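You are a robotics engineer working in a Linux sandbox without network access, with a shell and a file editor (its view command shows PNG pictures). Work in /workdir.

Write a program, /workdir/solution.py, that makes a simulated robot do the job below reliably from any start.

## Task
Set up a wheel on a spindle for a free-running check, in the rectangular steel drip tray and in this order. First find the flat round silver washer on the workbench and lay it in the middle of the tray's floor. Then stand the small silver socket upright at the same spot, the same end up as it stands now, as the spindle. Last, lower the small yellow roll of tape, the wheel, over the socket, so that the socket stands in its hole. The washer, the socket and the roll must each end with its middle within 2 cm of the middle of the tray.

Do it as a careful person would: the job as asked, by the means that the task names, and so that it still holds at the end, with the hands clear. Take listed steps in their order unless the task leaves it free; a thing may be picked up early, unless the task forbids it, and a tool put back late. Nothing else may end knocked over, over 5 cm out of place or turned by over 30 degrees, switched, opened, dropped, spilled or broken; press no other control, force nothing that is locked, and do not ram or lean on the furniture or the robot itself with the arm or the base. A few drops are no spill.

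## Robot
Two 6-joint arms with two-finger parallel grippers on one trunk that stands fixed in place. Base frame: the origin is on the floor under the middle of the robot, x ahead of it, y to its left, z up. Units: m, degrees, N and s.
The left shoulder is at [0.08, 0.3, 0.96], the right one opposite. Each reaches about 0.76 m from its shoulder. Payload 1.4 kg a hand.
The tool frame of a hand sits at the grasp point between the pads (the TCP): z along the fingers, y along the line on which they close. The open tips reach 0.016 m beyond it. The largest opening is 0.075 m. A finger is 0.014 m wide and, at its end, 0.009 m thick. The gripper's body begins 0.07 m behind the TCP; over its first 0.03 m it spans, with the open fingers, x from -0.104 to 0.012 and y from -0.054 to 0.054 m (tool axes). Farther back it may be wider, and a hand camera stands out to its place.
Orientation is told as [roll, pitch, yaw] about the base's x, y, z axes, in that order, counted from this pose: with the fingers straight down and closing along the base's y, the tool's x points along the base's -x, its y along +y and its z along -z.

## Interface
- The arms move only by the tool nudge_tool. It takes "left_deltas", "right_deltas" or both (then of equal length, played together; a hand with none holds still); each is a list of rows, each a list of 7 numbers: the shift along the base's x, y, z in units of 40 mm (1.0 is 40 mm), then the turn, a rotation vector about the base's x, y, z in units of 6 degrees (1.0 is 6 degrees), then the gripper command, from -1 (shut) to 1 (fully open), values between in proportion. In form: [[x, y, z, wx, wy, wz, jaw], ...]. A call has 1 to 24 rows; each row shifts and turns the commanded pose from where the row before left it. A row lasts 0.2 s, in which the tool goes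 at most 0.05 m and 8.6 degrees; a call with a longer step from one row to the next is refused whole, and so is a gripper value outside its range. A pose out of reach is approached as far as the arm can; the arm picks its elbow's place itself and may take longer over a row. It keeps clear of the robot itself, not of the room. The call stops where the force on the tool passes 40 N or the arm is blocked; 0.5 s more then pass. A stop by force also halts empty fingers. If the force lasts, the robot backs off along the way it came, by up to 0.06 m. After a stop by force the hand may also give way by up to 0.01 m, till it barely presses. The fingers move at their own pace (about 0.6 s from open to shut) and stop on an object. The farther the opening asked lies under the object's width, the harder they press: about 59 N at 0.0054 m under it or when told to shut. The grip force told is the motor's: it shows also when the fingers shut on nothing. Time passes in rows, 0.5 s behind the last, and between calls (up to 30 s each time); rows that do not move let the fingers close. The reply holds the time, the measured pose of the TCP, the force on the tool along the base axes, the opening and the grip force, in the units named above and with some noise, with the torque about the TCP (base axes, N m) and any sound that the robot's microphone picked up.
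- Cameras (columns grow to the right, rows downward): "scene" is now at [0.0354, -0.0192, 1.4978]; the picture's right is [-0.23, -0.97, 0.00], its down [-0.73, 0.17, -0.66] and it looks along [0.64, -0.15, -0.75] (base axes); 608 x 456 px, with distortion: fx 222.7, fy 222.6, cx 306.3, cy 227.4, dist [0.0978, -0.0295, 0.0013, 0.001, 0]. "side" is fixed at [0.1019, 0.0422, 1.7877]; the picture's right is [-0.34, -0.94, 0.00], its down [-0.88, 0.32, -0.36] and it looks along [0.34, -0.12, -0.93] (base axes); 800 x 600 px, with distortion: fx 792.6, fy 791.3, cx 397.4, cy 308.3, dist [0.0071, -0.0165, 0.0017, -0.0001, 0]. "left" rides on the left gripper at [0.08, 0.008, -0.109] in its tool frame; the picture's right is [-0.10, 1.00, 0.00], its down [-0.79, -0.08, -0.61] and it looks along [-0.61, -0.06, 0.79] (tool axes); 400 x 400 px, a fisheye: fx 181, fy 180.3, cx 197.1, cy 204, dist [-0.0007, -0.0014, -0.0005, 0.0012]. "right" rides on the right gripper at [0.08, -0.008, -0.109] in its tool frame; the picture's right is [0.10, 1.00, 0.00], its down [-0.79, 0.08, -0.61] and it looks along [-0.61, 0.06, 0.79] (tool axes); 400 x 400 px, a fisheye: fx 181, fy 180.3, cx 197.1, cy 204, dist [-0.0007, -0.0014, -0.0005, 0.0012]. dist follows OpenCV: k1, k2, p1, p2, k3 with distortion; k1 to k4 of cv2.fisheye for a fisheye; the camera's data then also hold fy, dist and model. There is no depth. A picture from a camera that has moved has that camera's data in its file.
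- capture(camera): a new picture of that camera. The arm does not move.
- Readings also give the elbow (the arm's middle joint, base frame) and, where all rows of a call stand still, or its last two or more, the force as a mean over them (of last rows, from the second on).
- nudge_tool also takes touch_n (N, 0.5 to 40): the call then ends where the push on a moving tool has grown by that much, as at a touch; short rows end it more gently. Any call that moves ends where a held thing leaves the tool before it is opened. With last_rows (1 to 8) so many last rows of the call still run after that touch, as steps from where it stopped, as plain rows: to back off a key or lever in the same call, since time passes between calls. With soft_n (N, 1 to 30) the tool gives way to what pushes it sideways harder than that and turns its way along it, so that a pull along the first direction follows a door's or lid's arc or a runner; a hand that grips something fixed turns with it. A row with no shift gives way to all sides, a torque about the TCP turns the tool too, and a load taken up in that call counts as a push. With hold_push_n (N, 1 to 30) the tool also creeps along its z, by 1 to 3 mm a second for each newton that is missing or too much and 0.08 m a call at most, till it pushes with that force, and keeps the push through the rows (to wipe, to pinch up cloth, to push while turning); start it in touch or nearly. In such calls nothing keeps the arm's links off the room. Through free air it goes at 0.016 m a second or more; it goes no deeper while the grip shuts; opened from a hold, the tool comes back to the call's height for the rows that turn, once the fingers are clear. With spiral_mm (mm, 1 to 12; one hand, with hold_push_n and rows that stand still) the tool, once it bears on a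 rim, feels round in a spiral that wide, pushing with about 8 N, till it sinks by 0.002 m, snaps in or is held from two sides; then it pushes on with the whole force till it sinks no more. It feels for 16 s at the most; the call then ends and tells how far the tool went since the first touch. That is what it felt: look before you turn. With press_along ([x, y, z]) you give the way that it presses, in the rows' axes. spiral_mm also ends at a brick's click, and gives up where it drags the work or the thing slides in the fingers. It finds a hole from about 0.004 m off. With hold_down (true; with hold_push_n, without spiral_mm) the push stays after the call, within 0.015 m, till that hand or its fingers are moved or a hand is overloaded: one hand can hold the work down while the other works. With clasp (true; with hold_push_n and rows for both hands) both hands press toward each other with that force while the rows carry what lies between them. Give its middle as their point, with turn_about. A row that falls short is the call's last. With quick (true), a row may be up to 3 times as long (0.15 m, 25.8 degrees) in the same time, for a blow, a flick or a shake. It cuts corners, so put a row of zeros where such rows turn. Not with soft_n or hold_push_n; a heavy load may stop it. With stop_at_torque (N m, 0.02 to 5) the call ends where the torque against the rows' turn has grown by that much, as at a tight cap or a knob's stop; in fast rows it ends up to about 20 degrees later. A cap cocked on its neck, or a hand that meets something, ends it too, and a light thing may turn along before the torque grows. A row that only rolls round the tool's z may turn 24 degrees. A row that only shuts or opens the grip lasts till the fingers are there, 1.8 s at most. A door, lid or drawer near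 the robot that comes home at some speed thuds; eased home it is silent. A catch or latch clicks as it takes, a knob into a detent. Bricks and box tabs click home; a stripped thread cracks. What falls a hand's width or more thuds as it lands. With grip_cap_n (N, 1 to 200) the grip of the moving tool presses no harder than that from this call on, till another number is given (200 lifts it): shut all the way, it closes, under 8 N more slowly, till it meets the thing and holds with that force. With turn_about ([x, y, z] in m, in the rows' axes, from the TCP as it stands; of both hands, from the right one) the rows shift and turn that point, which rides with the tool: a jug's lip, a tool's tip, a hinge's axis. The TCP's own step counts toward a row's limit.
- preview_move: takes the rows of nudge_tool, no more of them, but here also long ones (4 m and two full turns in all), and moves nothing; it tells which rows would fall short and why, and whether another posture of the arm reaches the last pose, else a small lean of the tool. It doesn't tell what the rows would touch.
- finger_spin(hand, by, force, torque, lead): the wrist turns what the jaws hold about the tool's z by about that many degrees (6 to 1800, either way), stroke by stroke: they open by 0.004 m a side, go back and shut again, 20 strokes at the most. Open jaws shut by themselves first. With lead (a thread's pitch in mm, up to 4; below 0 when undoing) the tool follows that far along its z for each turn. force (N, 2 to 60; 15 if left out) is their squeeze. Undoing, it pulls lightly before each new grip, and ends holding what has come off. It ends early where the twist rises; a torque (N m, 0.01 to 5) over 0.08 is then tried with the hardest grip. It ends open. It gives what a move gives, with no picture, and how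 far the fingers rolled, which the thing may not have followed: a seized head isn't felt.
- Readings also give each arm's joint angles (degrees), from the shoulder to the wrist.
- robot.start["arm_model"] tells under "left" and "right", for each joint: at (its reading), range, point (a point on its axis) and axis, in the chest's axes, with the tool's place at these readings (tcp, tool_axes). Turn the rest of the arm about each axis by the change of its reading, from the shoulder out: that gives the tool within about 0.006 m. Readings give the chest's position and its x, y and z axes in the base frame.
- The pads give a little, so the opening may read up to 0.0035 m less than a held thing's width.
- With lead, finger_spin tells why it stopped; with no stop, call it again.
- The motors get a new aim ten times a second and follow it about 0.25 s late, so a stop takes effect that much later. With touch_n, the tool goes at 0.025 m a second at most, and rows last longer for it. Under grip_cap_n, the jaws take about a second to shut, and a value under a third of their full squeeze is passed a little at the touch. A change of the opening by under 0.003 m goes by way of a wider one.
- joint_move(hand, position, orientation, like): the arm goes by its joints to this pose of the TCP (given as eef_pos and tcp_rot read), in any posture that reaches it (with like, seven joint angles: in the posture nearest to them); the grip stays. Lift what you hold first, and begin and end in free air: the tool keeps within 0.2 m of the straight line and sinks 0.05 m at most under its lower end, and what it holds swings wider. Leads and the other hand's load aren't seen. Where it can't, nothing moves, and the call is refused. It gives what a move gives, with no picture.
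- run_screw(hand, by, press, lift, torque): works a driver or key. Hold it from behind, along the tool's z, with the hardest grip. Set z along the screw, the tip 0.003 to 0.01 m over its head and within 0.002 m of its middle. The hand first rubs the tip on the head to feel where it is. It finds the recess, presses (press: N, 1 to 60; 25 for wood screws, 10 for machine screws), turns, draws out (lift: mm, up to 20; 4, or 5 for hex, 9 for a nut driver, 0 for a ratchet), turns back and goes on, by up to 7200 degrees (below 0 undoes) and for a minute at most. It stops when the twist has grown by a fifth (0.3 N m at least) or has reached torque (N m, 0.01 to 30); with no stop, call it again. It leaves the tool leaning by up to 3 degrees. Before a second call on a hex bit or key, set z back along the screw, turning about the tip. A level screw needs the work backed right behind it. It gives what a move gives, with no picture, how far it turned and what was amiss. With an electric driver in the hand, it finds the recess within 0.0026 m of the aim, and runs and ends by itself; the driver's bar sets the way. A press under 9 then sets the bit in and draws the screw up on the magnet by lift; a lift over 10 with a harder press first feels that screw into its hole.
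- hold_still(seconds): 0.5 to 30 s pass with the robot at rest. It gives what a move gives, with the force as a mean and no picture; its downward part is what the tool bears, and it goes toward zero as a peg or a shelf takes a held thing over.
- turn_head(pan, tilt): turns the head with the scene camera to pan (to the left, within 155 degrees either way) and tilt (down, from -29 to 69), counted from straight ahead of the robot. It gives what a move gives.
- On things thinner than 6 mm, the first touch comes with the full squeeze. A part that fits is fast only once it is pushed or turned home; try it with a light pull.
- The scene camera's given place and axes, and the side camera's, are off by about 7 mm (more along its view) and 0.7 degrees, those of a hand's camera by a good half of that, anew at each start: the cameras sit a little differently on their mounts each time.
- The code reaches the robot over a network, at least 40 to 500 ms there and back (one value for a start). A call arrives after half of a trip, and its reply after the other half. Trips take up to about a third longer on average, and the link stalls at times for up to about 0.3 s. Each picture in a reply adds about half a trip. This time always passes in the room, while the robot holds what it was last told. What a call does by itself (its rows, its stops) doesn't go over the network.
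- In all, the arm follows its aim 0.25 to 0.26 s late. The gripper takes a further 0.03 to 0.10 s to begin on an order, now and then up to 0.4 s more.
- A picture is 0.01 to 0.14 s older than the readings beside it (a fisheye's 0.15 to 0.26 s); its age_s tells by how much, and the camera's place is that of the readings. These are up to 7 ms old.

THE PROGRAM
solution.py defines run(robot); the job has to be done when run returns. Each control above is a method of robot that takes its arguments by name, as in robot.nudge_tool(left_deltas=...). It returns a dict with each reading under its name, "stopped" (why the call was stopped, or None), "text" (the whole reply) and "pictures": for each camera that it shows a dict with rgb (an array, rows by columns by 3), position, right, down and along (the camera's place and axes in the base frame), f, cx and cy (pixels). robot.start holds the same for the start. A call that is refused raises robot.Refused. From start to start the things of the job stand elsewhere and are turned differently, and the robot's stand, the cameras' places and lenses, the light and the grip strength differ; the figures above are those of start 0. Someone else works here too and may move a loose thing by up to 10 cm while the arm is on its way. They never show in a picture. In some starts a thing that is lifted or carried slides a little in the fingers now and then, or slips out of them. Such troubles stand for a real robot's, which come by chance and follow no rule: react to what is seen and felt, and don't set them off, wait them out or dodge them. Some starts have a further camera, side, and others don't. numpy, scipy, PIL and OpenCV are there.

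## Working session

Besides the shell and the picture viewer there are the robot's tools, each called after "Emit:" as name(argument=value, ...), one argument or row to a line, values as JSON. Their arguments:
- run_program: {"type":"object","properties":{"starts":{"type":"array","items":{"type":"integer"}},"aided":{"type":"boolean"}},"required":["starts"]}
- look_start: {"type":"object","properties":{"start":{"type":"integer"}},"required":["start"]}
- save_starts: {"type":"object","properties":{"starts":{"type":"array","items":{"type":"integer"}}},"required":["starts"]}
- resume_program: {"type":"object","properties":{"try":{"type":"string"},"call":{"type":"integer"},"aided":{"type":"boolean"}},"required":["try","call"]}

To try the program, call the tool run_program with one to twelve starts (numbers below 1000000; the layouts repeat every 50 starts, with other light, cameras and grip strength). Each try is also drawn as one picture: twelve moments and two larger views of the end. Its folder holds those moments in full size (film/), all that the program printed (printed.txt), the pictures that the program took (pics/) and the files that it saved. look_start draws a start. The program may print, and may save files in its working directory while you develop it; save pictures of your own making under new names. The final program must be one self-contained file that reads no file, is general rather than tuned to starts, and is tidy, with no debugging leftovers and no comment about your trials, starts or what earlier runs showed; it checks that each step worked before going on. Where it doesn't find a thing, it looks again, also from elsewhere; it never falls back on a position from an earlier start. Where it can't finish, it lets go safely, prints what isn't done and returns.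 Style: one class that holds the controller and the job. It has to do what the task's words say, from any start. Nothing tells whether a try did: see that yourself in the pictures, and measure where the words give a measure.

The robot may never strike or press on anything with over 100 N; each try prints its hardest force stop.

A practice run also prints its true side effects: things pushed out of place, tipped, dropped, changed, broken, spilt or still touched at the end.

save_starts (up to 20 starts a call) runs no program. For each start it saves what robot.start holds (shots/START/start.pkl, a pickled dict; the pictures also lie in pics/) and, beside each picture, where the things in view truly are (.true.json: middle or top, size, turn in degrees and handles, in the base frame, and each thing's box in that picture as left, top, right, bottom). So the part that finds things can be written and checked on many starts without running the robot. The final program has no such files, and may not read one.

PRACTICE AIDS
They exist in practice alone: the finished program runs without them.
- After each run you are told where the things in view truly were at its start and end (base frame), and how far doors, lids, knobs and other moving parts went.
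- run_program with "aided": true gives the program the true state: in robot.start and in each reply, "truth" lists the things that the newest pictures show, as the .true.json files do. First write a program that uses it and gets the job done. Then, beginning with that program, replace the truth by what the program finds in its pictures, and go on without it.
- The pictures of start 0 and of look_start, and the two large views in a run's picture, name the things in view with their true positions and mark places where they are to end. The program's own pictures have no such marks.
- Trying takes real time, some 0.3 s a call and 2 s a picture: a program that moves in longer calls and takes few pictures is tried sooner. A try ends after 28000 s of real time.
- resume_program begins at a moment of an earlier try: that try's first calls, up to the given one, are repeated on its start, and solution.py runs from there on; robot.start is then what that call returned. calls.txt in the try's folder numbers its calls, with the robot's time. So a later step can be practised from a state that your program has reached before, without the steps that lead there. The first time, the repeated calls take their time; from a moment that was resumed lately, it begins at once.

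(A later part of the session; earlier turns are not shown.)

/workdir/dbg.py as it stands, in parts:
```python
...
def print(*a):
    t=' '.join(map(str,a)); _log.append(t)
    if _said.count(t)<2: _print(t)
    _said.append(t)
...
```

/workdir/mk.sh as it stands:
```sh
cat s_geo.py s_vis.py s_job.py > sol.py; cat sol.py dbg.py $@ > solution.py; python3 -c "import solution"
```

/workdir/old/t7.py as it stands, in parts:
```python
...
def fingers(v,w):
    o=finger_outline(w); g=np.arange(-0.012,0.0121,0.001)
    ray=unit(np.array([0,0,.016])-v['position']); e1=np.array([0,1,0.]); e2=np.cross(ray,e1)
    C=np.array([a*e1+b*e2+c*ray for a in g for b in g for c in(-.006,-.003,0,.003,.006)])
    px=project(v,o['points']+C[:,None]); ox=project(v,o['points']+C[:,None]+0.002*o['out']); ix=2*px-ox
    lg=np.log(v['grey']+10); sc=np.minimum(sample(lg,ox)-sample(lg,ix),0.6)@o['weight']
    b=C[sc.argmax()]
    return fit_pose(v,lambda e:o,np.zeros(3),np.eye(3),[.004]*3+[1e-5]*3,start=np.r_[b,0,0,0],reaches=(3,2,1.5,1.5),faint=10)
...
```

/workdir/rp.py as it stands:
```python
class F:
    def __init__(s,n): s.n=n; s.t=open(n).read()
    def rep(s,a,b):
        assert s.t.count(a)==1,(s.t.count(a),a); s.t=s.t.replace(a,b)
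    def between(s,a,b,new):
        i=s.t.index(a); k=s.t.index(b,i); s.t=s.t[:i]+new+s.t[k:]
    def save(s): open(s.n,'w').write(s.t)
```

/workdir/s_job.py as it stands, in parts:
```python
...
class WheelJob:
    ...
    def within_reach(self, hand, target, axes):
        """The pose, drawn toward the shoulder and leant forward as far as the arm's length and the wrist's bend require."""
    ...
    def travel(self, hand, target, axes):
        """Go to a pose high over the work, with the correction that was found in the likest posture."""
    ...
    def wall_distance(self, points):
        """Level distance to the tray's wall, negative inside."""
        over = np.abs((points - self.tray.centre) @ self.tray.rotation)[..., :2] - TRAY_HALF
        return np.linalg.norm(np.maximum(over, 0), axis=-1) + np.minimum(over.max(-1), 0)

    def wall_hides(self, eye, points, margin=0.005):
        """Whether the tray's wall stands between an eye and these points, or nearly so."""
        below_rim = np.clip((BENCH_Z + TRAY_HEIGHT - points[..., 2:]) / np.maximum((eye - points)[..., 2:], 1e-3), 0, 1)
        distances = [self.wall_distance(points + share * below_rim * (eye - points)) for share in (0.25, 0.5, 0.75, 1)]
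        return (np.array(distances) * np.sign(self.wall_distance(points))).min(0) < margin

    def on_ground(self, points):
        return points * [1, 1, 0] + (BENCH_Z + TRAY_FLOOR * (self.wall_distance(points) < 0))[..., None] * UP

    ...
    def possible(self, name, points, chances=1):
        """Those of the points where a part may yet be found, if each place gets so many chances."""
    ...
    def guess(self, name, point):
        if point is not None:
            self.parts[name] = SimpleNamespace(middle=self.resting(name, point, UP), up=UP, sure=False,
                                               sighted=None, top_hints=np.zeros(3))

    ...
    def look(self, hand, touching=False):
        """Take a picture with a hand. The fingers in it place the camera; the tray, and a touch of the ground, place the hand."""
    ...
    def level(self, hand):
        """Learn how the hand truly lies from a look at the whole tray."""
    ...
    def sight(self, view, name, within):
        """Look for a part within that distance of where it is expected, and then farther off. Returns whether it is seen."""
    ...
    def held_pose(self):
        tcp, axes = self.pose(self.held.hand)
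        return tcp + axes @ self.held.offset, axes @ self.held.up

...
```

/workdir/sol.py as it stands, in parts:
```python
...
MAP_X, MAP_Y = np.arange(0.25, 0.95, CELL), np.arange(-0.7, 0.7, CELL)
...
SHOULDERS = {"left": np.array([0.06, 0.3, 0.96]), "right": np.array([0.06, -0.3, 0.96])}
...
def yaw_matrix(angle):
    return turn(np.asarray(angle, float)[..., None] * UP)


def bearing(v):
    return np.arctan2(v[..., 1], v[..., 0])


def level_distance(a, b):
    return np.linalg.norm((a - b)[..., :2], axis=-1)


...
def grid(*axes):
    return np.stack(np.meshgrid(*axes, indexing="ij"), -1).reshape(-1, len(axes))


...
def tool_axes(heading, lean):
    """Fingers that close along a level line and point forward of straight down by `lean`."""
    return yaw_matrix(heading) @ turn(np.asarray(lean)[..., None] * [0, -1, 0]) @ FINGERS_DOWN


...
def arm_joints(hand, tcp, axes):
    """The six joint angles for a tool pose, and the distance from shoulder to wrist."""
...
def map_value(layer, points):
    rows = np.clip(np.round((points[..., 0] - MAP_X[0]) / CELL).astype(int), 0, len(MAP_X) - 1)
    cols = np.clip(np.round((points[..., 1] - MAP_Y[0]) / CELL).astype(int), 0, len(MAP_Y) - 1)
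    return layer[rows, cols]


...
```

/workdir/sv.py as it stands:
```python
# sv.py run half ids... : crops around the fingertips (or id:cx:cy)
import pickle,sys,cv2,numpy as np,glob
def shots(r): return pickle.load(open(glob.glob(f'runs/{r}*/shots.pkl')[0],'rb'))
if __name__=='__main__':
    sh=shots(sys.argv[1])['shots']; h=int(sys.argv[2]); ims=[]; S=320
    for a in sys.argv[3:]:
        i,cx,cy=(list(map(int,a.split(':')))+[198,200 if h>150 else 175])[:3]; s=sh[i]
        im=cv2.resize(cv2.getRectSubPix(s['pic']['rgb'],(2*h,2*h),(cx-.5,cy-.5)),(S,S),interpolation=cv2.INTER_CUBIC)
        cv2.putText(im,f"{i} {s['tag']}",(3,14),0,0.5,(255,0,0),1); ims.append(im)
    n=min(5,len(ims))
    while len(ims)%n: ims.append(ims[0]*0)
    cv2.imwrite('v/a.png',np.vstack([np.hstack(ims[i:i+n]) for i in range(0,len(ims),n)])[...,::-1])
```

```bash
cd /workdir && cat > /tmp/e2.py <<'E'
from rp import F
j=F('s_job.py')
j.between("    def in_view(self, eye, point, places):","    def held_pose(self):",'''    def lookouts(self):
        """Poses high over the bench, with the camera turned to the side so that it reaches out as far as the fingers."""
        for hand, shoulder in SHOULDERS.items():
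            for heading, reach, swivel in grid(np.linspace(-1, 1, 11), np.linspace(0.3, 0.6, 5), [-1.4, 1.4]):
                axes = tool_axes(heading, 2 * reach - 0.5) @ yaw_matrix(swivel)
                tcp, axes = self.within_reach(hand, shoulder + yaw_matrix(heading) @ [reach, 0, 0.04], axes)
                if map_value(self.room, tcp) > 0.03:
                    yield SimpleNamespace(hand=hand, tcp=tcp, axes=axes, sightline=(tcp + axes @ self.arms[hand].lens, tcp))

    def in_view(self, places, eye, point):
        """Which of the places a hand's camera shows well when the hand is over a point."""
        return (level_distance(places, point) < 0.11) & ~self.wall_hides(eye, places, 0.011)

    def search(self, name):
        """Look with a hand for a part that the head does not see, where it is likeliest and no hand has looked yet."""
        places = self.possible(name, self.on_ground(grid(MAP_X[::2], MAP_Y[::2], [0])))
        places = places[(map_value(self.room, places) > 0.01) & (np.abs(self.wall_distance(places)) > 0.012)]
        for sightline in self.searched[name]:
            places = places[~self.in_view(places, *sightline)]
        odds = np.exp(-level_distance(places, self.last_seen.get(name, self.tray.centre + [0.18, 0, 0])) / 0.15)
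        odds *= 1 + 6 * self.wall_hides(np.array(self.robot.start["pictures"]["scene"]["position"]), places, 0.02)
        lookout = max(self.lookouts(), key=lambda lookout: odds @ self.in_view(places, *lookout.sightline))
        if not self.in_view(places, *lookout.sightline).any():
            self.ruled_out[name], self.searched[name] = [], []
            raise RuntimeError(f"the {name} is not to be seen")
        self.searched[name].append(lookout.sightline)
        self.level(lookout.hand)
        self.travel(lookout.hand, lookout.tcp, lookout.axes)
        view = self.look(lookout.hand)
        self.guess(name, lookout.tcp)
        if not self.sight(view, name, 0.04):
            del self.parts[name]
            raise RuntimeError(f"the {name} has not been found yet")

''')
j.save()
E
PYTHONPATH=. python3 /tmp/e2.py; sh mk.sh
cat > q2.py <<'E'
import sys,time,numpy as np,sol as S,cm
from sv import shots
np.set_printoptions(precision=3,suppress=True,linewidth=200)
for a in sys.argv[1:]:
    i=[k for k,d in enumerate(cm.D) if d[0].endswith('start'+a)][0]
    j,v=cm.job(i); s=shots('032_start226')['shots'][1]; j.arms=s['after']['arms']; j.tried_axes=[]; j.searched={n:[] for n in S.PARTS}; j.parts.pop('washer',None)
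    for h in j.arms: j.forget_corrections=None; j.arms[h].bias=np.zeros(3); j.arms[h].twist=np.eye(3)
    j.robot.start={'pictures':{'scene':cm.D[i][1]}}
    print(a,j.tray.centre.round(3),np.degrees(S.bearing(j.tray.rotation[:,0])).round())
    xs,ys=np.arange(.18,-.14,-.025),np.arange(.2,-.21,-.025)
    P=j.on_ground(j.tray.centre+S.grid(xs,ys,[0])); first=np.full(len(P),-1)
    j.level=lambda h:None
    def tr(h,t,A):
        an,st=S.arm_joints(h,t,A); print(k,h,t,np.degrees(an).round(),st.round(3)); raise RuntimeError
    j.travel=tr
    for k in range(10):
        t=time.time()
        try: j.search('washer')
        except RuntimeError: pass
        first[(first<0)&j.in_view(P,*j.searched['washer'][-1])]=k
    print(time.time()-t)
    w=np.abs(j.wall_distance(P))<0.012
    for r,m in zip(first.reshape(len(xs),-1),w.reshape(len(xs),-1)): print(' '.join(' #' if b else ' .' if x<0 else '%2d'%x for x,b in zip(r,m)))
E
time python3 q2.py 73; sed -n '/def between/,/def save/p' rp.py
```

```text
73 [ 0.511 -0.199  0.85 ] 89.0
0 right [ 0.648 -0.181  1.   ] [ 16.  44.  51.  45.  -3. -76.] 0.49
1 right [ 0.648 -0.419  1.   ] [ -6.  44.  51.  45.  -3. -76.] 0.49
2 right [ 0.501 -0.211  1.   ] [ 18.  21.  79.  57.  -2. -74.] 0.435
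3 right [ 0.613 -0.066  1.   ] [ 28.  44.  51.  45.  -3. -76.] 0.49
4 right [ 0.501 -0.389  1.   ] [ -5.  21.  79.  57.  -2. -74.] 0.435
5 left [0.493 0.004 1.   ] [-29.  31.  67.  50.  -3. -75.] 0.461
6 right [ 0.405 -0.154  1.   ] [ 30.  12.  88.  66.  -2. -73.] 0.411
7 left [0.575 0.196 1.   ] [ -6.  31.  67.  50.  -3. -75.] 0.461
8 right [ 0.585 -0.3    1.   ] [  6.  31.  67.  50.  -3. -75.] 0.461
9 right [ 0.493 -0.596  1.   ] [-29.  31.  67.  50.  -3. -75.] 0.461
1.5442225933074951
 3  3  3  3  0  0  0  0  0  0  0  0  8  1  1  1  1
 3  3  3  0  0  0  0  0  0  0  0  0  8  1  1  1  1
 3  3  3  0  0  0  0  0  0  0  0  0  .  1  1  1  1
 3  .  #  #  #  #  #  #  #  #  #  #  #  #  #  1  1
 3  5  #  3  0  0  0  0  0  0  0  0  8  .  #  1  1
 3  5  #  3  3  0  0  0  0  0  0  2  2  .  #  1  1
 3  5  #  3  3  2  2  0  0  2  2  2  2  .  #  4  1
 5  5  #  3  3  2  2  2  2  2  2  2  2  .  #  4  4
 5  5  #  .  5  2  2  2  2  2  2  2  2  .  #  4  4
 5  5  #  6  5  2  2  2  2  2  2  2  2  .  #  4  4
 5  5  #  6  6  2  2  2  2  2  2  2  2  .  #  4  4
 5  5  #  #  #  #  #  #  #  #  #  #  #  #  #  4  4
 5  5  6  6  6  6  6  6  6  6  6  .  .  .  .  .  .
    def between(s,a,b,new):
        i=s.t.index(a); k=s.t.index(b,i); s.t=s.t[:i]+new+s.t[k:]
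    def save(s): open(s.n,'w').write(s.t)
real	0m21.032s
user	0m20.707s
sys	0m0.385s
```

```bash
cd /workdir && cat >> q2.py <<'E'
    for L in list(j.lookouts())[40:52]: print(L.hand,L.tcp,L.sightline[0],np.degrees(S.arm_joints(L.hand,L.tcp,L.axes)[0]).round())
E
sed -i 's/for k in range(10)/for k in range(1)/' q2.py; python3 q2.py 73 | tail -12
```

```text
left [0.354 0.24  1.   ] [0.307 0.171 1.107] [ -3.   3.  97.  74.  -1. -72.]
left [0.354 0.24  1.   ] [0.354 0.323 1.108] [-20.   3.  97.  74.   1.  72.]
left [0.428 0.225 1.   ] [0.365 0.159 1.101] [ -4.  12.  88.  66.  -2. -73.]
left [0.428 0.225 1.   ] [0.412 0.311 1.105] [-19.  12.  88.  66.   2.  73.]
left [0.501 0.211 1.   ] [0.424 0.147 1.092] [ -5.  21.  79.  57.  -2. -74.]
left [0.501 0.211 1.   ] [0.47  0.299 1.099] [-18.  21.  79.  57.   2.  74.]
left [0.575 0.196 1.   ] [0.485 0.135 1.082] [ -6.  31.  67.  50.  -3. -75.]
left [0.575 0.196 1.   ] [0.53  0.287 1.09 ] [-17.  31.  67.  50.   3.  75.]
left [0.648 0.181 1.   ] [0.547 0.122 1.07 ] [ -6.  44.  51.  45.  -3. -76.]
left [0.648 0.181 1.   ] [0.591 0.275 1.08 ] [-16.  44.  51.  45.   3.  76.]
left [0.36 0.3  1.  ] [0.328 0.222 1.107] [  8.   3.  97.  74.  -1. -72.]
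left [0.36 0.3  1.  ] [0.343 0.38  1.108] [-8.  3. 97. 74.  1. 72.]
```

Emit:
run_program(
  starts=[273],
  aided=true,
)

```text
start 273: the program ran to its end; ended at 320 s after 168 calls; force stops 0; side effects: none; picture: runs/035_start273/film.png
truly, at the start (base frame, m): washer middle [0.647, -0.294, 0.851], turned 143.0 degrees; drip tray top [0.498, -0.204, 0.854], turned -91.0 degrees; socket middle [0.552, 0.017, 0.864], turned 27.0 degrees; insulating tape middle [0.451, 0.287, 0.859], turned 58.0 degrees; drip tray middle [0.498, -0.204, 0.875], turned -91.0 degrees; filter bowl middle [0.74, 0.275, 0.91], turned -90.0 degrees; sponge middle [0.74, 0.42, 0.866]; scouring pad middle [0.745, -0.355, 0.855]
truly, at the end (base frame, m): washer middle [0.504, -0.204, 0.855], turned 154.0 degrees; drip tray top [0.497, -0.204, 0.854], turned -91.0 degrees; socket middle [0.503, -0.204, 0.871], turned 12.0 degrees; insulating tape middle [0.505, -0.204, 0.863], turned 4.0 degrees
truly, parts that move: sander trigger turns from 0 (shut) to 6 (open) degrees: -0 at the start, -0 to -0 on the way, -0 at the end
Setback: the fingers missed the washer.
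Setback: the washer is not where it was expected.
The wheel is on its spindle.
```

```bash
cd /workdir && cat lg.sh; sh lg.sh 035_start273 1 70 | cut -c1-170
```

```text
# compact log: lg.sh run from to
sed -n "$2,$3p" runs/$1*/log.txt | sed -E 's/ tw \[[^]]*\]//; s/ +/ /g; s/\[ /[/g' | cut -c1-130
[6] survey tray [508.6 -198.0 850.0] 88.4
[6] tape [463.0 298.0 859.5] err [-3.5 4.6 0.5] tilt 0
[6] socket [565.0 25.0 864.0] err [0.2 2.6 0.0] tilt 0
[6] washer [664.0 -290.0 851.2] err [7.4 -0.5 0.2] tilt 0
[6] route washer right cost 9.5 head/lean 1/40 3/32 tray
[9] #1 r [489.6 -198.3 975.3] b [8.9 6.2 5.0] w 75.2 tray 0.88 0.86 
[9] route washer right cost 9.6 head/lean 1/40 3/32 tray
[12] #2 r [661.0 -287.6 950.0] b [9.2 5.9 5.3] w 38.2 tray 0.84 0.29 
[12] washer r0.04 q 0.60 [660.6 -289.6 851.2] err [4.0 -0.1 0.2] tilt 0
[14] #3 r [653.2 -290.3 878.1] b [9.2 5.9 5.8] w 38.2 
[14] washer follow q 0.02 -0.04 [660.6 -289.6 851.2] err [21.3 -66.3 0.2] tilt 0
[20] sink True at [1.7 -0.6 2.3] short [3.9 3.5]
[21] #4 r [655.7 -290.3 866.7] b [9.2 5.9 3.9] w 38.2 TOUCH -1.9
[21] washer follow q 0.02 -0.03 [660.6 -289.6 851.2] err [21.3 -66.3 0.2] tilt 0
[22] shut: w 12.9 F 0.0
[25] #5 r [656.4 -290.9 945.1] b [9.5 5.3 4.4] w 37.9 tray 0.83 0.29 
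[25] washer r0.015 q 0.00 0.17 NONE [660.9 -289.8 851.2] err [21.6 -66.5 0.2] tilt 0
Setback: the fingers missed the washer.
[26] route washer right cost 13.8 head/lean 1/36 13/32 tray
[29] #6 r [645.8 -291.0 953.6] b [9.3 4.8 6.0] w 37.9 tray 0.83 0.34 
[29] washer r0.04 q -0.00 0.22 NONE [660.9 -289.8 851.2] err [21.6 -66.5 0.2] tilt 0
Setback: the washer is not where it was expected.
[33] survey tray [510.6 -199.6 850.0] 88.3
[33] tape [463.0 298.0 859.5] err [-6.3 6.0 0.5] tilt 0
[33] socket [565.0 25.0 864.0] err [-2.1 4.2 0.0] tilt 0
[36] #8 r [494.7 -199.7 976.1] b [11.8 4.8 4.1] w 37.9 tray 0.89 0.86 
[38] #9 r [646.9 -179.7 999.3] b [12.2 3.4 4.1] w 37.9 tray 0.90 0.44 
[38] washer r0.04 q 0.32 0.82 [643.3 -224.5 851.2] err [2.0 0.6 0.2] tilt 0
[38] route washer right cost 23.5 head/lean -3/32 13/28 tray
[42] #10 r [622.1 -223.9 942.5] b [11.8 5.7 3.8] w 37.9 tray 0.76 0.40 
[42] washer r0.04 q -0.07 0.04 NONE [643.3 -224.5 851.2] err [2.0 0.6 0.2] tilt 0
[45] #11 r [638.7 -224.6 882.9] b [11.8 5.7 3.8] w 37.9 tray 0.68 0.29 
[45] washer follow q -0.00 -0.04 [643.3 -224.5 851.2] err [2.0 0.6 0.2] tilt 0
[52] sink True at [2.2 1.1 1.0] short [-0.7 3.3 1.5]
[53] #12 r [640.9 -223.1 867.2] b [11.8 5.7 2.9] w 37.9 TOUCH -0.9
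[53] washer follow q -0.02 -0.04 [643.3 -224.5 851.2] err [2.0 0.6 0.2] tilt 0
[54] shut: w 22.5 F 11.9
[56] #13 r [621.4 -227.4 943.6] b [12.3 4.8 3.5] w 22.5 tray 0.82 0.40 
[56] held q off [6.6 14.7] err [1.0 1.3 0.6] tilt 2
[56] route washer right cost 0.2 head/lean - 13/28 tray
[58] #14 r [509.8 -202.3 955.7] b [11.8 4.2 4.5] w 22.5 tray 0.86 0.79 
[58] held q off [6.6 14.7] err [0.4 1.4 1.6] tilt 5
[60] #15 r [508.7 -200.0 890.3] b [11.6 5.3 5.3] w 22.5 tray 0.77 0.63 
[60] held q off [6.6 14.7] err [0.1 2.7 2.2] tilt 5
[63] sink False at [1.8 1.0 0.6] short [0.6 -0.6 -0.3]
[66] #16 r [514.9 -199.3 948.9] b [11.8 4.6 4.2] w 38.6 tray 0.86 0.77 
[66] washer r0.015 q 0.60 [512.8 -200.2 855.2] err [0.2 0.4 0.2] tilt 0
[66] put done q 0.60
[66] route socket right cost 3.3 head/lean 13/44 2/44 tray
[69] #17 r [559.3 26.7 956.6] b [12.8 5.6 3.4] w 38.6 tray 0.96 0.23 
[69] socket r0.04 q 0.71 [569.6 22.6 864.0] err [1.5 1.8 0.0] tilt 0
[71] #18 r [564.7 24.1 907.4] b [13.3 7.5 3.1] w 38.6 tray 0.90 0.22 
[71] socket follow q 0.61 [570.5 22.5 864.0] err [2.3 1.7 0.0] tilt 0
[80] sink False at [-1.3 -0.8 -3.4] short [3.4 4.8 4.5 -3.8]
[81] #19 r [561.8 20.0 869.2] b [13.3 7.5 3.0] w 38.6 
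[81] socket follow q 0.42 0.42 [570.3 23.2 864.0] err [2.2 2.4 0.0] tilt 0
[82] shut: w 17.6 F 28.4
[84] #20 r [562.3 19.5 947.4] b [13.1 6.9 2.8] w 17.6 tray 0.95 0.24 
[84] held q off [-2.9 9.9] err [2.8 0.6 1.1] tilt 2
[84] route socket right cost 1.6 head/lean - 2/44 tray
[86] #21 r [500.5 -200.1 961.3] b [8.5 6.3 6.7] w 17.6 tray 0.88 0.75 
[86] held q off [-2.9 9.9] err [0.9 0.9 2.2] tilt 1
[86] washer r0.015 q 0.75 [513.8 -200.4 855.2] err [1.2 0.1 0.2] tilt 0
[88] #22 r [503.5 -199.8 901.8] b [8.5 6.3 6.8] w 17.6 
[88] held q off [-2.9 9.9] err [0.9 0.2 1.7] tilt 1
[96] sink True at [5.5 1.4 1.1] short [-0.2 0.1 0.7 -0.1 2.6]
[99] #23 r [507.5 -199.5 954.4] b [10.6 6.4 5.3] w 38.5 tray 0.88 0.75 
[99] socket r0.015 q 0.48 0.36 0.25 [517.8 -199.2 870.5] err [1.3 0.5 -0.5] tilt 0
[99] put done q 0.48 0.36 0.25
[99] route tape left cost 9.1 head/lean -0/28 -28/28 RELAY [510.0 60.0 859.5]
```

Emit:
run_program(
  starts=[323,373,423,279,329,276,326,230,280,224,274,473],
  aided=true,
)

```text
start 323: the program ran to its end; ended at 200 s after 137 calls; force stops 0; side effects: none; picture: runs/036_start323/film.png
truly, at the start (base frame, m): washer middle [0.647, -0.294, 0.851], turned 143.0 degrees; drip tray top [0.498, -0.204, 0.854], turned -91.0 degrees; socket middle [0.552, 0.017, 0.864], turned 27.0 degrees; insulating tape middle [0.451, 0.287, 0.859], turned 58.0 degrees; drip tray middle [0.498, -0.204, 0.875], turned -91.0 degrees; filter bowl middle [0.74, 0.275, 0.91], turned -90.0 degrees; sponge middle [0.74, 0.42, 0.866]; scouring pad middle [0.745, -0.355, 0.855]
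truly, at the end (base frame, m): washer middle [0.502, -0.204, 0.855], turned 148.0 degrees; drip tray top [0.498, -0.204, 0.854], turned -91.0 degrees; socket middle [0.501, -0.205, 0.871], turned 9.0 degrees; insulating tape middle [0.504, -0.205, 0.863], turned -10.0 degrees
truly, parts that move: sander trigger turns from 0 (shut) to 6 (open) degrees: -0 at the start, -0 to -0 on the way, -0 at the end
The wheel is on its spindle.

start 373: the program ran to its end; ended at 290 s after 163 calls; force stops 0; side effects: none; picture: runs/036_start373/film.png
truly, at the start (base frame, m): washer middle [0.647, -0.294, 0.851], turned 143.0 degrees; drip tray top [0.498, -0.204, 0.854], turned -91.0 degrees; socket middle [0.552, 0.017, 0.864], turned 27.0 degrees; insulating tape middle [0.451, 0.287, 0.859], turned 58.0 degrees; drip tray middle [0.498, -0.204, 0.875], turned -91.0 degrees; filter bowl middle [0.74, 0.275, 0.91], turned -90.0 degrees; sponge middle [0.74, 0.42, 0.866]; scouring pad middle [0.745, -0.355, 0.855]
truly, at the end (base frame, m): washer middle [0.503, -0.204, 0.855], turned 158.0 degrees; drip tray top [0.498, -0.204, 0.854], turned -91.0 degrees; socket middle [0.502, -0.205, 0.871], turned 11.0 degrees; insulating tape middle [0.504, -0.206, 0.863], turned 5.0 degrees
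truly, parts that move: sander trigger turns from 0 (shut) to 6 (open) degrees: -0 at the start, -0 to -0 on the way, -0 at the end
Setback: the right arm stopped in row 7 (right hand): the held thing left the tool; the commanded pose is now the measured one.
The wheel is on its spindle.

start 423: the program ran to its end; ended at 218 s after 146 calls; force stops 0; side effects: none; picture: runs/036_start423/film.png
truly, at the start (base frame, m): washer middle [0.647, -0.294, 0.851], turned 143.0 degrees; drip tray top [0.498, -0.204, 0.854], turned -91.0 degrees; socket middle [0.552, 0.017, 0.864], turned 27.0 degrees; insulating tape middle [0.451, 0.287, 0.859], turned 58.0 degrees; drip tray middle [0.498, -0.204, 0.875], turned -91.0 degrees; filter bowl middle [0.74, 0.275, 0.91], turned -90.0 degrees; sponge middle [0.74, 0.42, 0.866]; scouring pad middle [0.745, -0.355, 0.855]
truly, at the end (base frame, m): washer middle [0.499, -0.203, 0.855], turned 139.0 degrees; drip tray top [0.498, -0.204, 0.854], turned -91.0 degrees; socket middle [0.499, -0.205, 0.871], turned 16.0 degrees; insulating tape middle [0.502, -0.204, 0.863], turned -1.0 degrees
truly, parts that move: sander trigger turns from 0 (shut) to 6 (open) degrees: -0 at the start, -0 to -0 on the way, -0 at the end
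The wheel is on its spindle.

start 279: the program ran to its end; ended at 200 s after 122 calls; force stops 0; side effects: none; picture: runs/036_start279/film.png
truly, at the start (base frame, m): washer middle [0.647, -0.333, 0.851], turned -147.0 degrees; drip tray top [0.521, -0.068, 0.854], turned -70.0 degrees; socket middle [0.58, 0.273, 0.864], turned 120.0 degrees; insulating tape middle [0.472, 0.295, 0.859], turned -41.0 degrees; drip tray middle [0.521, -0.068, 0.875], turned -70.0 degrees; filter bowl middle [0.74, 0.275, 0.91], turned -90.0 degrees; scouring pad middle [0.745, -0.355, 0.855]; sponge middle [0.74, 0.42, 0.866]; metal sleeve middle [0.74, -0.135, 0.905], turned -78.0 degrees; metal sleeve middle [0.8, -0.225, 0.905], turned -88.0 degrees
truly, at the end (base frame, m): washer middle [0.521, -0.074, 0.855], turned -129.0 degrees; drip tray top [0.521, -0.068, 0.854], turned -70.0 degrees; socket middle [0.526, -0.071, 0.871], turned 122.0 degrees; insulating tape middle [0.525, -0.07, 0.863], turned -43.0 degrees
truly, parts that move: sander trigger turns from 0 (shut) to 6 (open) degrees: -0 at the start, -0 to -0 on the way, -0 at the end; tare key slides from 0 (shut) to 2 (open) mm: -0 at the start, -0 to -0 on the way, -0 at the end
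The wheel is on its spindle.

start 329: the program ran to its end; ended at 256 s after 156 calls; force stops 0; side effects: none; picture: runs/036_start329/film.png
truly, at the start (base frame, m): washer middle [0.647, -0.333, 0.851], turned -147.0 degrees; drip tray top [0.521, -0.068, 0.854], turned -70.0 degrees; socket middle [0.58, 0.273, 0.864], turned 120.0 degrees; insulating tape middle [0.472, 0.295, 0.859], turned -41.0 degrees; drip tray middle [0.521, -0.068, 0.875], turned -70.0 degrees; filter bowl middle [0.74, 0.275, 0.91], turned -90.0 degrees; scouring pad middle [0.745, -0.355, 0.855]; sponge middle [0.74, 0.42, 0.866]; metal sleeve middle [0.74, -0.135, 0.905], turned -78.0 degrees; metal sleeve middle [0.8, -0.225, 0.905], turned -88.0 degrees
truly, at the end (base frame, m): washer middle [0.522, -0.072, 0.855], turned -100.0 degrees; drip tray top [0.521, -0.068, 0.854], turned -70.0 degrees; socket middle [0.521, -0.07, 0.871], turned 106.0 degrees; insulating tape middle [0.522, -0.068, 0.863], turned -53.0 degrees
truly, parts that move: sander trigger turns from 0 (shut) to 6 (open) degrees: -0 at the start, -0 to -0 on the way, -0 at the end; tare key slides from 0 (shut) to 2 (open) mm: -0 at the start, -0 to -0 on the way, -0 at the end
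Setback: the right arm stopped in row 12 (right hand): the held thing left the tool; the commanded pose is now the measured one.
Setback: the left arm stopped in row 7 (left hand): the held thing left the tool; the commanded pose is now the measured one.
The wheel is on its spindle.

start 276: the program ran to its end; ended at 187 s after 129 calls; force stops 0; side effects: none; picture: runs/036_start276/film.png
truly, at the start (base frame, m): washer middle [0.656, -0.312, 0.851], turned 166.0 degrees; drip tray top [0.514, -0.094, 0.854], turned -89.0 degrees; socket middle [0.572, 0.229, 0.864], turned 132.0 degrees; insulating tape middle [0.506, 0.116, 0.859], turned 71.0 degrees; drip tray middle [0.514, -0.094, 0.875], turned -89.0 degrees; filter bowl middle [0.74, 0.275, 0.91], turned -90.0 degrees; scouring pad middle [0.745, -0.355, 0.855]; sponge middle [0.74, 0.42, 0.866]; metal sleeve middle [0.74, -0.135, 0.905], turned -78.0 degrees; metal sleeve middle [0.8, -0.225, 0.905], turned -88.0 degrees
truly, at the end (base frame, m): washer middle [0.517, -0.096, 0.855], turned -178.0 degrees; drip tray top [0.514, -0.094, 0.854], turned -89.0 degrees; socket middle [0.51, -0.095, 0.871], turned 130.0 degrees; insulating tape middle [0.512, -0.096, 0.863], turned 93.0 degrees
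truly, parts that move: sander trigger turns from 0 (shut) to 6 (open) degrees: -0 at the start, -0 to -0 on the way, -0 at the end
The wheel is on its spindle.

start 326: the program ran to its end; ended at 216 s after 137 calls; force stops 0; side effects: none; picture: runs/036_start326/film.png
truly, at the start (base frame, m): washer middle [0.656, -0.312, 0.851], turned 166.0 degrees; drip tray top [0.514, -0.094, 0.854], turned -89.0 degrees; socket middle [0.572, 0.229, 0.864], turned 132.0 degrees; insulating tape middle [0.506, 0.116, 0.859], turned 71.0 degrees; drip tray middle [0.514, -0.094, 0.875], turned -89.0 degrees; filter bowl middle [0.74, 0.275, 0.91], turned -90.0 degrees; scouring pad middle [0.745, -0.355, 0.855]; sponge middle [0.74, 0.42, 0.866]; metal sleeve middle [0.74, -0.135, 0.905], turned -78.0 degrees; metal sleeve middle [0.8, -0.225, 0.905], turned -88.0 degrees
truly, at the end (base frame, m): washer middle [0.516, -0.099, 0.855], turned 24.0 degrees; drip tray top [0.514, -0.094, 0.854], turned -89.0 degrees; socket middle [0.513, -0.095, 0.871], turned 129.0 degrees; insulating tape middle [0.516, -0.098, 0.863], turned 86.0 degrees
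truly, parts that move: sander trigger turns from 0 (shut) to 6 (open) degrees: -0 at the start, -0 to -0 on the way, -0 at the end
Setback: the right arm stopped in row 11 (right hand): the held thing left the tool; the commanded pose is now the measured one.
The wheel is on its spindle.

start 230: the program ran to its end; ended at 201 s after 130 calls; force stops 0; side effects: none; picture: runs/036_start230/film.png
truly, at the start (base frame, m): washer middle [0.661, -0.37, 0.851], turned 154.0 degrees; drip tray top [0.54, -0.1, 0.854], turned -90.0 degrees; socket middle [0.645, 0.068, 0.864], turned -84.0 degrees; insulating tape middle [0.585, 0.244, 0.859], turned 165.0 degrees; filter bowl middle [0.74, 0.275, 0.91], turned -90.0 degrees; sponge middle [0.74, 0.42, 0.866]; drip tray middle [0.54, -0.1, 0.875], turned -90.0 degrees
truly, at the end (base frame, m): washer middle [0.547, -0.105, 0.855], turned 163.0 degrees; drip tray top [0.541, -0.101, 0.854], turned -90.0 degrees; socket middle [0.542, -0.105, 0.871], turned -41.0 degrees; insulating tape middle [0.541, -0.105, 0.863], turned 141.0 degrees
truly, parts that move: sander trigger turns from 0 (shut) to 6 (open) degrees: -0 at the start, -0 to -0 on the way, -0 at the end; tare key slides from 0 (shut) to 2 (open) mm: -0 at the start, -0 to -0 on the way, -0 at the end
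Setback: the tape is no longer where it was.
The wheel is on its spindle.

start 280: the program ran to its end; ended at 188 s after 118 calls; force stops 0; side effects: none; picture: runs/036_start280/film.png
truly, at the start (base frame, m): washer middle [0.661, -0.37, 0.851], turned 154.0 degrees; drip tray top [0.54, -0.1, 0.854], turned -90.0 degrees; socket middle [0.645, 0.068, 0.864], turned -84.0 degrees; insulating tape middle [0.585, 0.244, 0.859], turned 165.0 degrees; filter bowl middle [0.74, 0.275, 0.91], turned -90.0 degrees; sponge middle [0.74, 0.42, 0.866]; drip tray middle [0.54, -0.1, 0.875], turned -90.0 degrees
truly, at the end (base frame, m): washer middle [0.543, -0.102, 0.855], turned 179.0 degrees; drip tray top [0.54, -0.1, 0.854], turned -90.0 degrees; socket middle [0.545, -0.103, 0.871], turned -42.0 degrees; insulating tape middle [0.545, -0.105, 0.863], turned 149.0 degrees
truly, parts that move: sander trigger turns from 0 (shut) to 6 (open) degrees: -0 at the start, -0 to -0 on the way, -0 at the end
The wheel is on its spindle.

start 224: the program ran to its end; ended at 179 s after 110 calls; force stops 0; side effects: none; picture: runs/036_start224/film.png
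truly, at the start (base frame, m): washer middle [0.616, -0.372, 0.851], turned 95.0 degrees; drip tray top [0.536, -0.119, 0.854], turned -90.0 degrees; socket middle [0.713, 0.274, 0.864], turned -130.0 degrees; insulating tape middle [0.499, 0.294, 0.859], turned 133.0 degrees; drip tray middle [0.536, -0.119, 0.875], turned -90.0 degrees; filter bowl middle [0.79, 0.325, 0.91], turned -90.0 degrees; sponge middle [0.79, 0.47, 0.866]
truly, at the end (base frame, m): washer middle [0.536, -0.125, 0.855], turned 113.0 degrees; drip tray top [0.536, -0.119, 0.854], turned -90.0 degrees; socket middle [0.54, -0.122, 0.871], turned -132.0 degrees; insulating tape middle [0.54, -0.124, 0.863], turned 112.0 degrees
truly, parts that move: sander trigger turns from 0 (shut) to 6 (open) degrees: -0 at the start, -0 to -0 on the way, -0 at the end; tare key slides from 0 (shut) to 2 (open) mm: -0 at the start, -0 to -0 on the way, -0 at the end
The wheel is on its spindle.

start 274: the program ran to its end; ended at 216 s after 127 calls; force stops 0; side effects: none; picture: runs/036_start274/film.png
truly, at the start (base frame, m): washer middle [0.616, -0.372, 0.851], turned 95.0 degrees; drip tray top [0.536, -0.119, 0.854], turned -90.0 degrees; socket middle [0.713, 0.274, 0.864], turned -130.0 degrees; insulating tape middle [0.499, 0.294, 0.859], turned 133.0 degrees; drip tray middle [0.536, -0.119, 0.875], turned -90.0 degrees; filter bowl middle [0.79, 0.325, 0.91], turned -90.0 degrees; sponge middle [0.79, 0.47, 0.866]
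truly, at the end (base frame, m): washer middle [0.539, -0.124, 0.855], turned 117.0 degrees; drip tray top [0.536, -0.119, 0.854], turned -90.0 degrees; socket middle [0.537, -0.122, 0.871], turned -140.0 degrees; insulating tape middle [0.538, -0.123, 0.863], turned 110.0 degrees
truly, parts that move: sander trigger turns from 0 (shut) to 6 (open) degrees: -0 at the start, -0 to -0 on the way, -0 at the end; tare key slides from 0 (shut) to 2 (open) mm: -0 at the start, -0 to -0 on the way, -0 at the end
The wheel is on its spindle.

start 473: the program ran to its end; ended at 206 s after 135 calls; force stops 0; side effects: none; picture: runs/036_start473/film.png
truly, at the start (base frame, m): washer middle [0.647, -0.294, 0.851], turned 143.0 degrees; drip tray top [0.498, -0.204, 0.854], turned -91.0 degrees; socket middle [0.552, 0.017, 0.864], turned 27.0 degrees; insulating tape middle [0.451, 0.287, 0.859], turned 58.0 degrees; drip tray middle [0.498, -0.204, 0.875], turned -91.0 degrees; filter bowl middle [0.74, 0.275, 0.91], turned -90.0 degrees; sponge middle [0.74, 0.42, 0.866]; scouring pad middle [0.745, -0.355, 0.855]
truly, at the end (base frame, m): washer middle [0.495, -0.205, 0.855], turned 155.0 degrees; drip tray top [0.498, -0.204, 0.854], turned -91.0 degrees; socket middle [0.498, -0.203, 0.871], turned 15.0 degrees; insulating tape middle [0.501, -0.205, 0.863], turned 4.0 degrees
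truly, parts that move: sander trigger turns from 0 (shut) to 6 (open) degrees: -0 at the start, -0 to -0 on the way, -0 at the end
The wheel is on its spindle.
```

```bash
cd /workdir && mkdir -p old/v7 && cp s_*.py dbg.py sol.py old/v7/ && awk 'length>125{print FILENAME": "FNR": "length}' s_geo.py s_vis.py s_job.py | wc -l; awk 'length>120' sol.py | wc -l; awk 'length>130{print FNR": "length}' sol.py; python3 - <<'E'
import ast,re,collections
t=open('sol.py').read(); tr=ast.parse(t)
names=set()
for n in ast.walk(tr):
    if isinstance(n,(ast.FunctionDef,)): names.add(n.name)
    if isinstance(n,ast.Name) and isinstance(n.ctx,ast.Store): names.add(n.id)
    if isinstance(n,ast.Attribute) and isinstance(n.ctx,ast.Store): names.add(n.attr)
    if isinstance(n,ast.keyword) and n.arg: names.add(n.arg)
    if isinstance(n,ast.arg): names.add(n.arg)
print([n for n in names if len(re.findall(r'\b'+n+r'\b',t))<2])
E
python3 -m pyflakes sol.py 2>&1 | head -3; wc -l sol.py
```

```text
19
45
315: 136
341: 137
539: 136
574: 133
578: 132
1158: 138
['endpoint', 'keepdims', 'grip_cap_n', 'seconds', 'scale', '__init__', 'connectivity']
python3.13: No module named pyflakes
1303 sol.py
```

View /workdir/runs/036_start329/film.png

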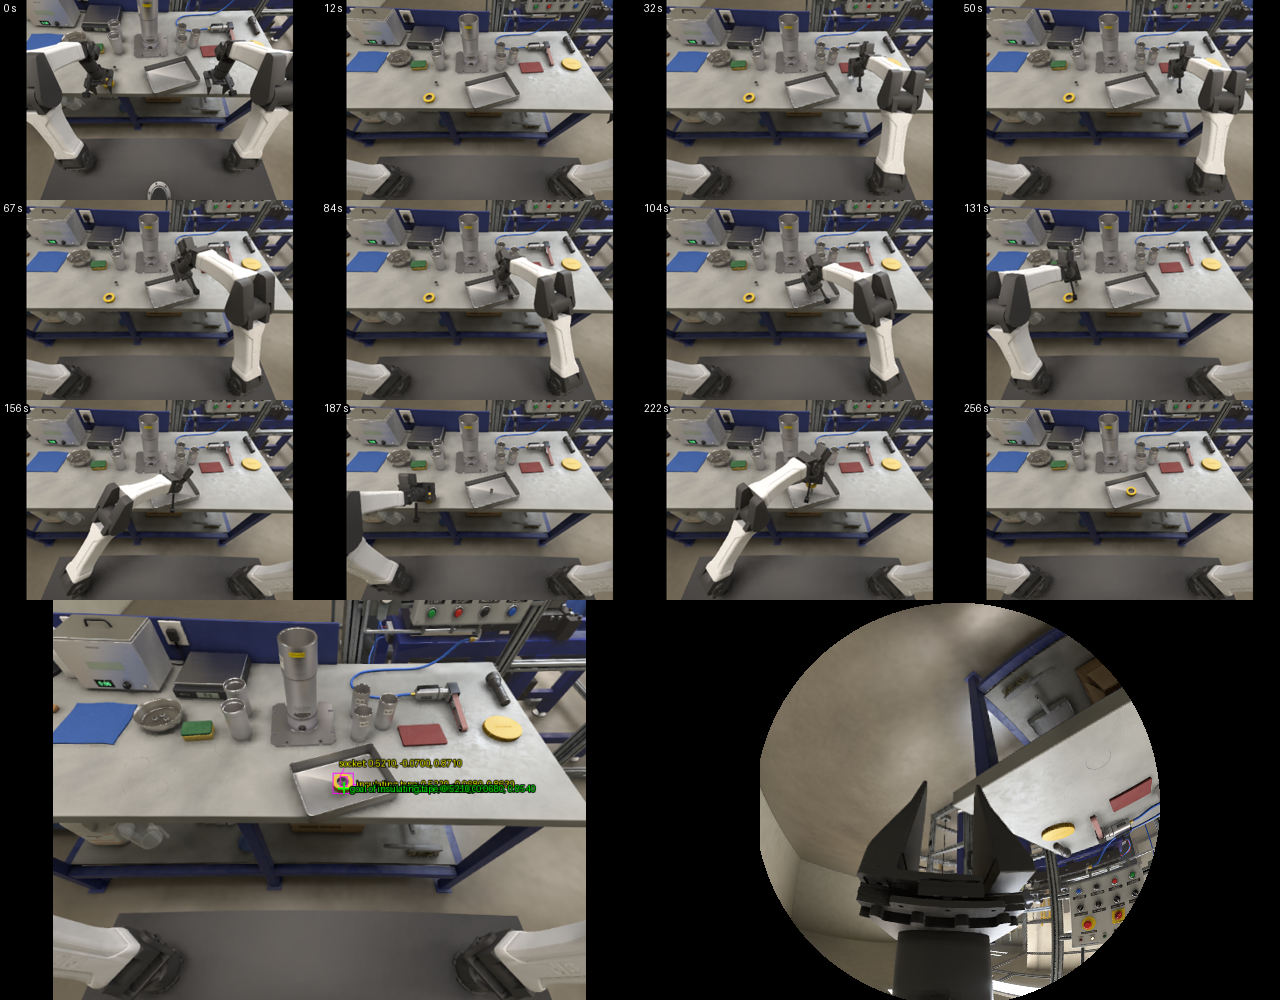

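```bash
cd /workdir && awk 'length>120{print FILENAME":"FNR": "$0}' s_geo.py s_vis.py s_job.py
```

```text
s_geo.py:42: FINGER_HULLS = [[(0.0045, 0, 0.017), (0.0045, 0.003, 0.017), (0.0055, 0.0072, -0.008), (-0.0165, 0, 0.0038), (-0.05, 0, -0.03)],
s_geo.py:43:                 [(0.0055, 0.0072, -0.008), (0.0055, 0.026, -0.055), (0.0055, 0.022, -0.07), (-0.09, 0, -0.07), (-0.05, 0, -0.03)]]
s_geo.py:45: FINGER_BALLS = [(0, 0.004, 0.009, 0.008), (0, 0.005, -0.008, 0.008), (-0.003, 0.009, -0.03, 0.01), (-0.005, 0.015, -0.052, 0.012),
s_geo.py:47: BODY_BALLS = [(x, y, -0.085, 0.018) for x in (-0.004, -0.046, -0.088) for y in (-0.04, 0, 0.04)] + [(-0.044, 0, -0.14, 0.04)]
s_geo.py:112:     """Where the TCP is when the fingers hold a resting part. They take it higher up where the camera would meet the bench."""
s_vis.py:127:             curves += [arc(part.radius, end, 14, toward + half, toward + 360 - half), arc(part.bore, end, 18, weight=face_open)]
s_vis.py:130:     return joined(curves + [curve(part.radius * out + heights, UP, out) for out in ring(1, 0, 2, toward - 2 * half, toward + 2 * half)])
s_vis.py:137:         for ends, out, count, weight in zip(FINGER_EDGES, ([0, -side, 0], [0, side, 0], UP), (14, 14, 2), (1.0, 1.0, 3.0)):
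s_vis.py:156:     runs = [np.mean([dot(sample(soft, pixels + way * far * along), unit(soft)) > 0.2 for far in (12, 20, 28, 36)], 0) for way in (1, -1)]
s_vis.py:198: def fit_pose(view, outline_for, centre, rotation, spread, reaches, channel="grey", start=np.zeros(6), pivot=None, faint=4.0):
s_vis.py:221:             step = -np.linalg.solve(jacobian.T @ (w[:, None] * jacobian) + prior, jacobian.T @ (w * miss) + prior @ change)
s_vis.py:249:         best = max((fit_pose(view, tray_outline, *start, spread, reaches) for start in starts), key=lambda fit: fit.merit)
s_vis.py:263:     fits = [fit_pose(view, tray_outline, tray.centre, tray.rotation, spread, (8, 6, 4, 3, 2, 2, 1.5), start=start, pivot=tcp)
s_vis.py:303:         fit = fit_pose(view, lambda eye: part_outline(name, eye), middles[i], frame(ups[scores[:, i].argmax()], eyes[i]),
s_vis.py:323:     """The point on the line of sight to a fit that best suits its apparent size and these (normal, point, doubt) planes."""
s_vis.py:332:     """A vector toward a lying socket's top, the end farther from the groove of its waist. The longer it is, the surer."""
s_vis.py:338:         roughness.append(np.abs(np.diff(sample(view["grey"], project(view, skin @ axes.T + fit.centre)), axis=0)).mean())
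s_vis.py:354:         zones += [(ring(r + gap, 0, 5, -90, 90), -0.2 * (gap < 0.003)), (ring(r + gap, h, 5, 90, 270), 0), (ring(r + gap, h / 2, 2), 0)]
s_vis.py:355:     return np.vstack([points for points, _ in zones]), np.concatenate([np.full(len(points), shade) for points, shade in zones])
s_vis.py:377:     cells = cv2.morphologyEx(cells.astype(np.uint8), cv2.MORPH_OPEN, cv2.getStructuringElement(cv2.MORPH_ELLIPSE, (7, 7)))
s_vis.py:389:     smooth = wide_patches((sample(contrast, pixels) < 0.08) & (behind_tray == 0) & (sample(view["usable"], pixels) > 0), beside_tray)
s_vis.py:393:         plain = smooth & (np.abs(colours - terms @ np.linalg.lstsq(terms[plain], colours[plain], rcond=None)[0]).max(2) < tolerance)
s_job.py:66:         """The pose, drawn toward the shoulder and leant forward as far as the arm's length and the wrist's bend require."""
s_job.py:95:             if np.linalg.norm((target - tcp) * [1, 1, 0.4]) < within and np.linalg.norm(rotvec_of(axes @ now.T)) < 6 * within:
s_job.py:172:             height += PARTS["washer"].height * (level_distance(points, self.parts["washer"].middle) < PARTS["washer"].radius)
s_job.py:193:         """Whether a part has been seen where it belongs, after a hand set it down. One that fell there does not count."""
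s_job.py:198:         return (level_distance(part.middle, goal) < PARTS[name].leeway and level_distance(part.middle, self.tray.centre) < 0.018
s_job.py:204:         """Find the tray, the bare bench and the missing parts with the scene camera, each time from another head pose."""
s_job.py:225:         bodies = [tray_body(self.tray, 0.015)] + [part_body(name, p.middle, p.up, 0.015) for name, p in self.parts.items()]
s_job.py:269:         """Take a picture with a hand. The fingers in it place the camera; the tray, and a touch of the ground, place the hand."""
s_job.py:313:             self.travel(hand, SHOULDERS[hand] + yaw_matrix(heading) @ [reach, 0, 0.01], tool_axes(heading + swivel, 0.42))
s_job.py:320:         """The view without what is held, what stands before the part, and a silver part that might be mistaken for it."""
s_job.py:353:         """Look for a part within that distance of where it is expected, and then farther off. Returns whether it is seen."""
s_job.py:369:         """Measure a part from nearer by, with the earlier looks to tell how far off it is. Returns whether it is still there."""
s_job.py:383:         """Make sure that a stacked part is still in place. If it seems not to have moved, this look only refines the last."""
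s_job.py:392:         """Poses high over the bench, with the camera turned to the side so that it reaches out as far as the fingers."""
s_job.py:398:                     yield SimpleNamespace(hand=hand, tcp=tcp, axes=axes, sightline=(tcp + axes @ self.arms[hand].lens, tcp))
s_job.py:436:         """Make sure that the part is still in the fingers. The roll has to pass over the socket, so see how it sits there."""
s_job.py:452:         """The cost of holding a part at each of these middles, for each lean and each swivel off the line from the shoulder.
s_job.py:457:         axes = tool_axes(bearing(middles - SHOULDERS[hand])[:, None, None] + swivels + 0 * LEANS[:, None], LEANS[:, None])
s_job.py:463:         walls[..., :-len(CAMERA_BALLS)] = np.maximum(walls[..., :-len(CAMERA_BALLS)], 0)  # only the camera can hang over a wall
s_job.py:476:                  + (np.maximum(stretch - 0.457, 0) / 0.02) ** 2 + (np.maximum(stretch - LONGEST_STRETCH, 0) / 0.002) ** 2
s_job.py:479:         costs[(gap < 0.002) | (stretch > LONGEST_STRETCH + 0.02) | (np.abs(angles[..., 3:]) > JOINT_LIMITS).any(-1)] = np.inf
s_job.py:527:                     after[1:, lean] = costs[grip.hand][1:, 0, next_swivels] + (pointing / 0.7) ** 2 + 6 * self.RELAY_COST
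s_job.py:568:         if level_distance(part.middle, planned.middle) > 0.018 or part.up @ planned.up < 0.98 or self.in_place(name) and not planned.sure:
```

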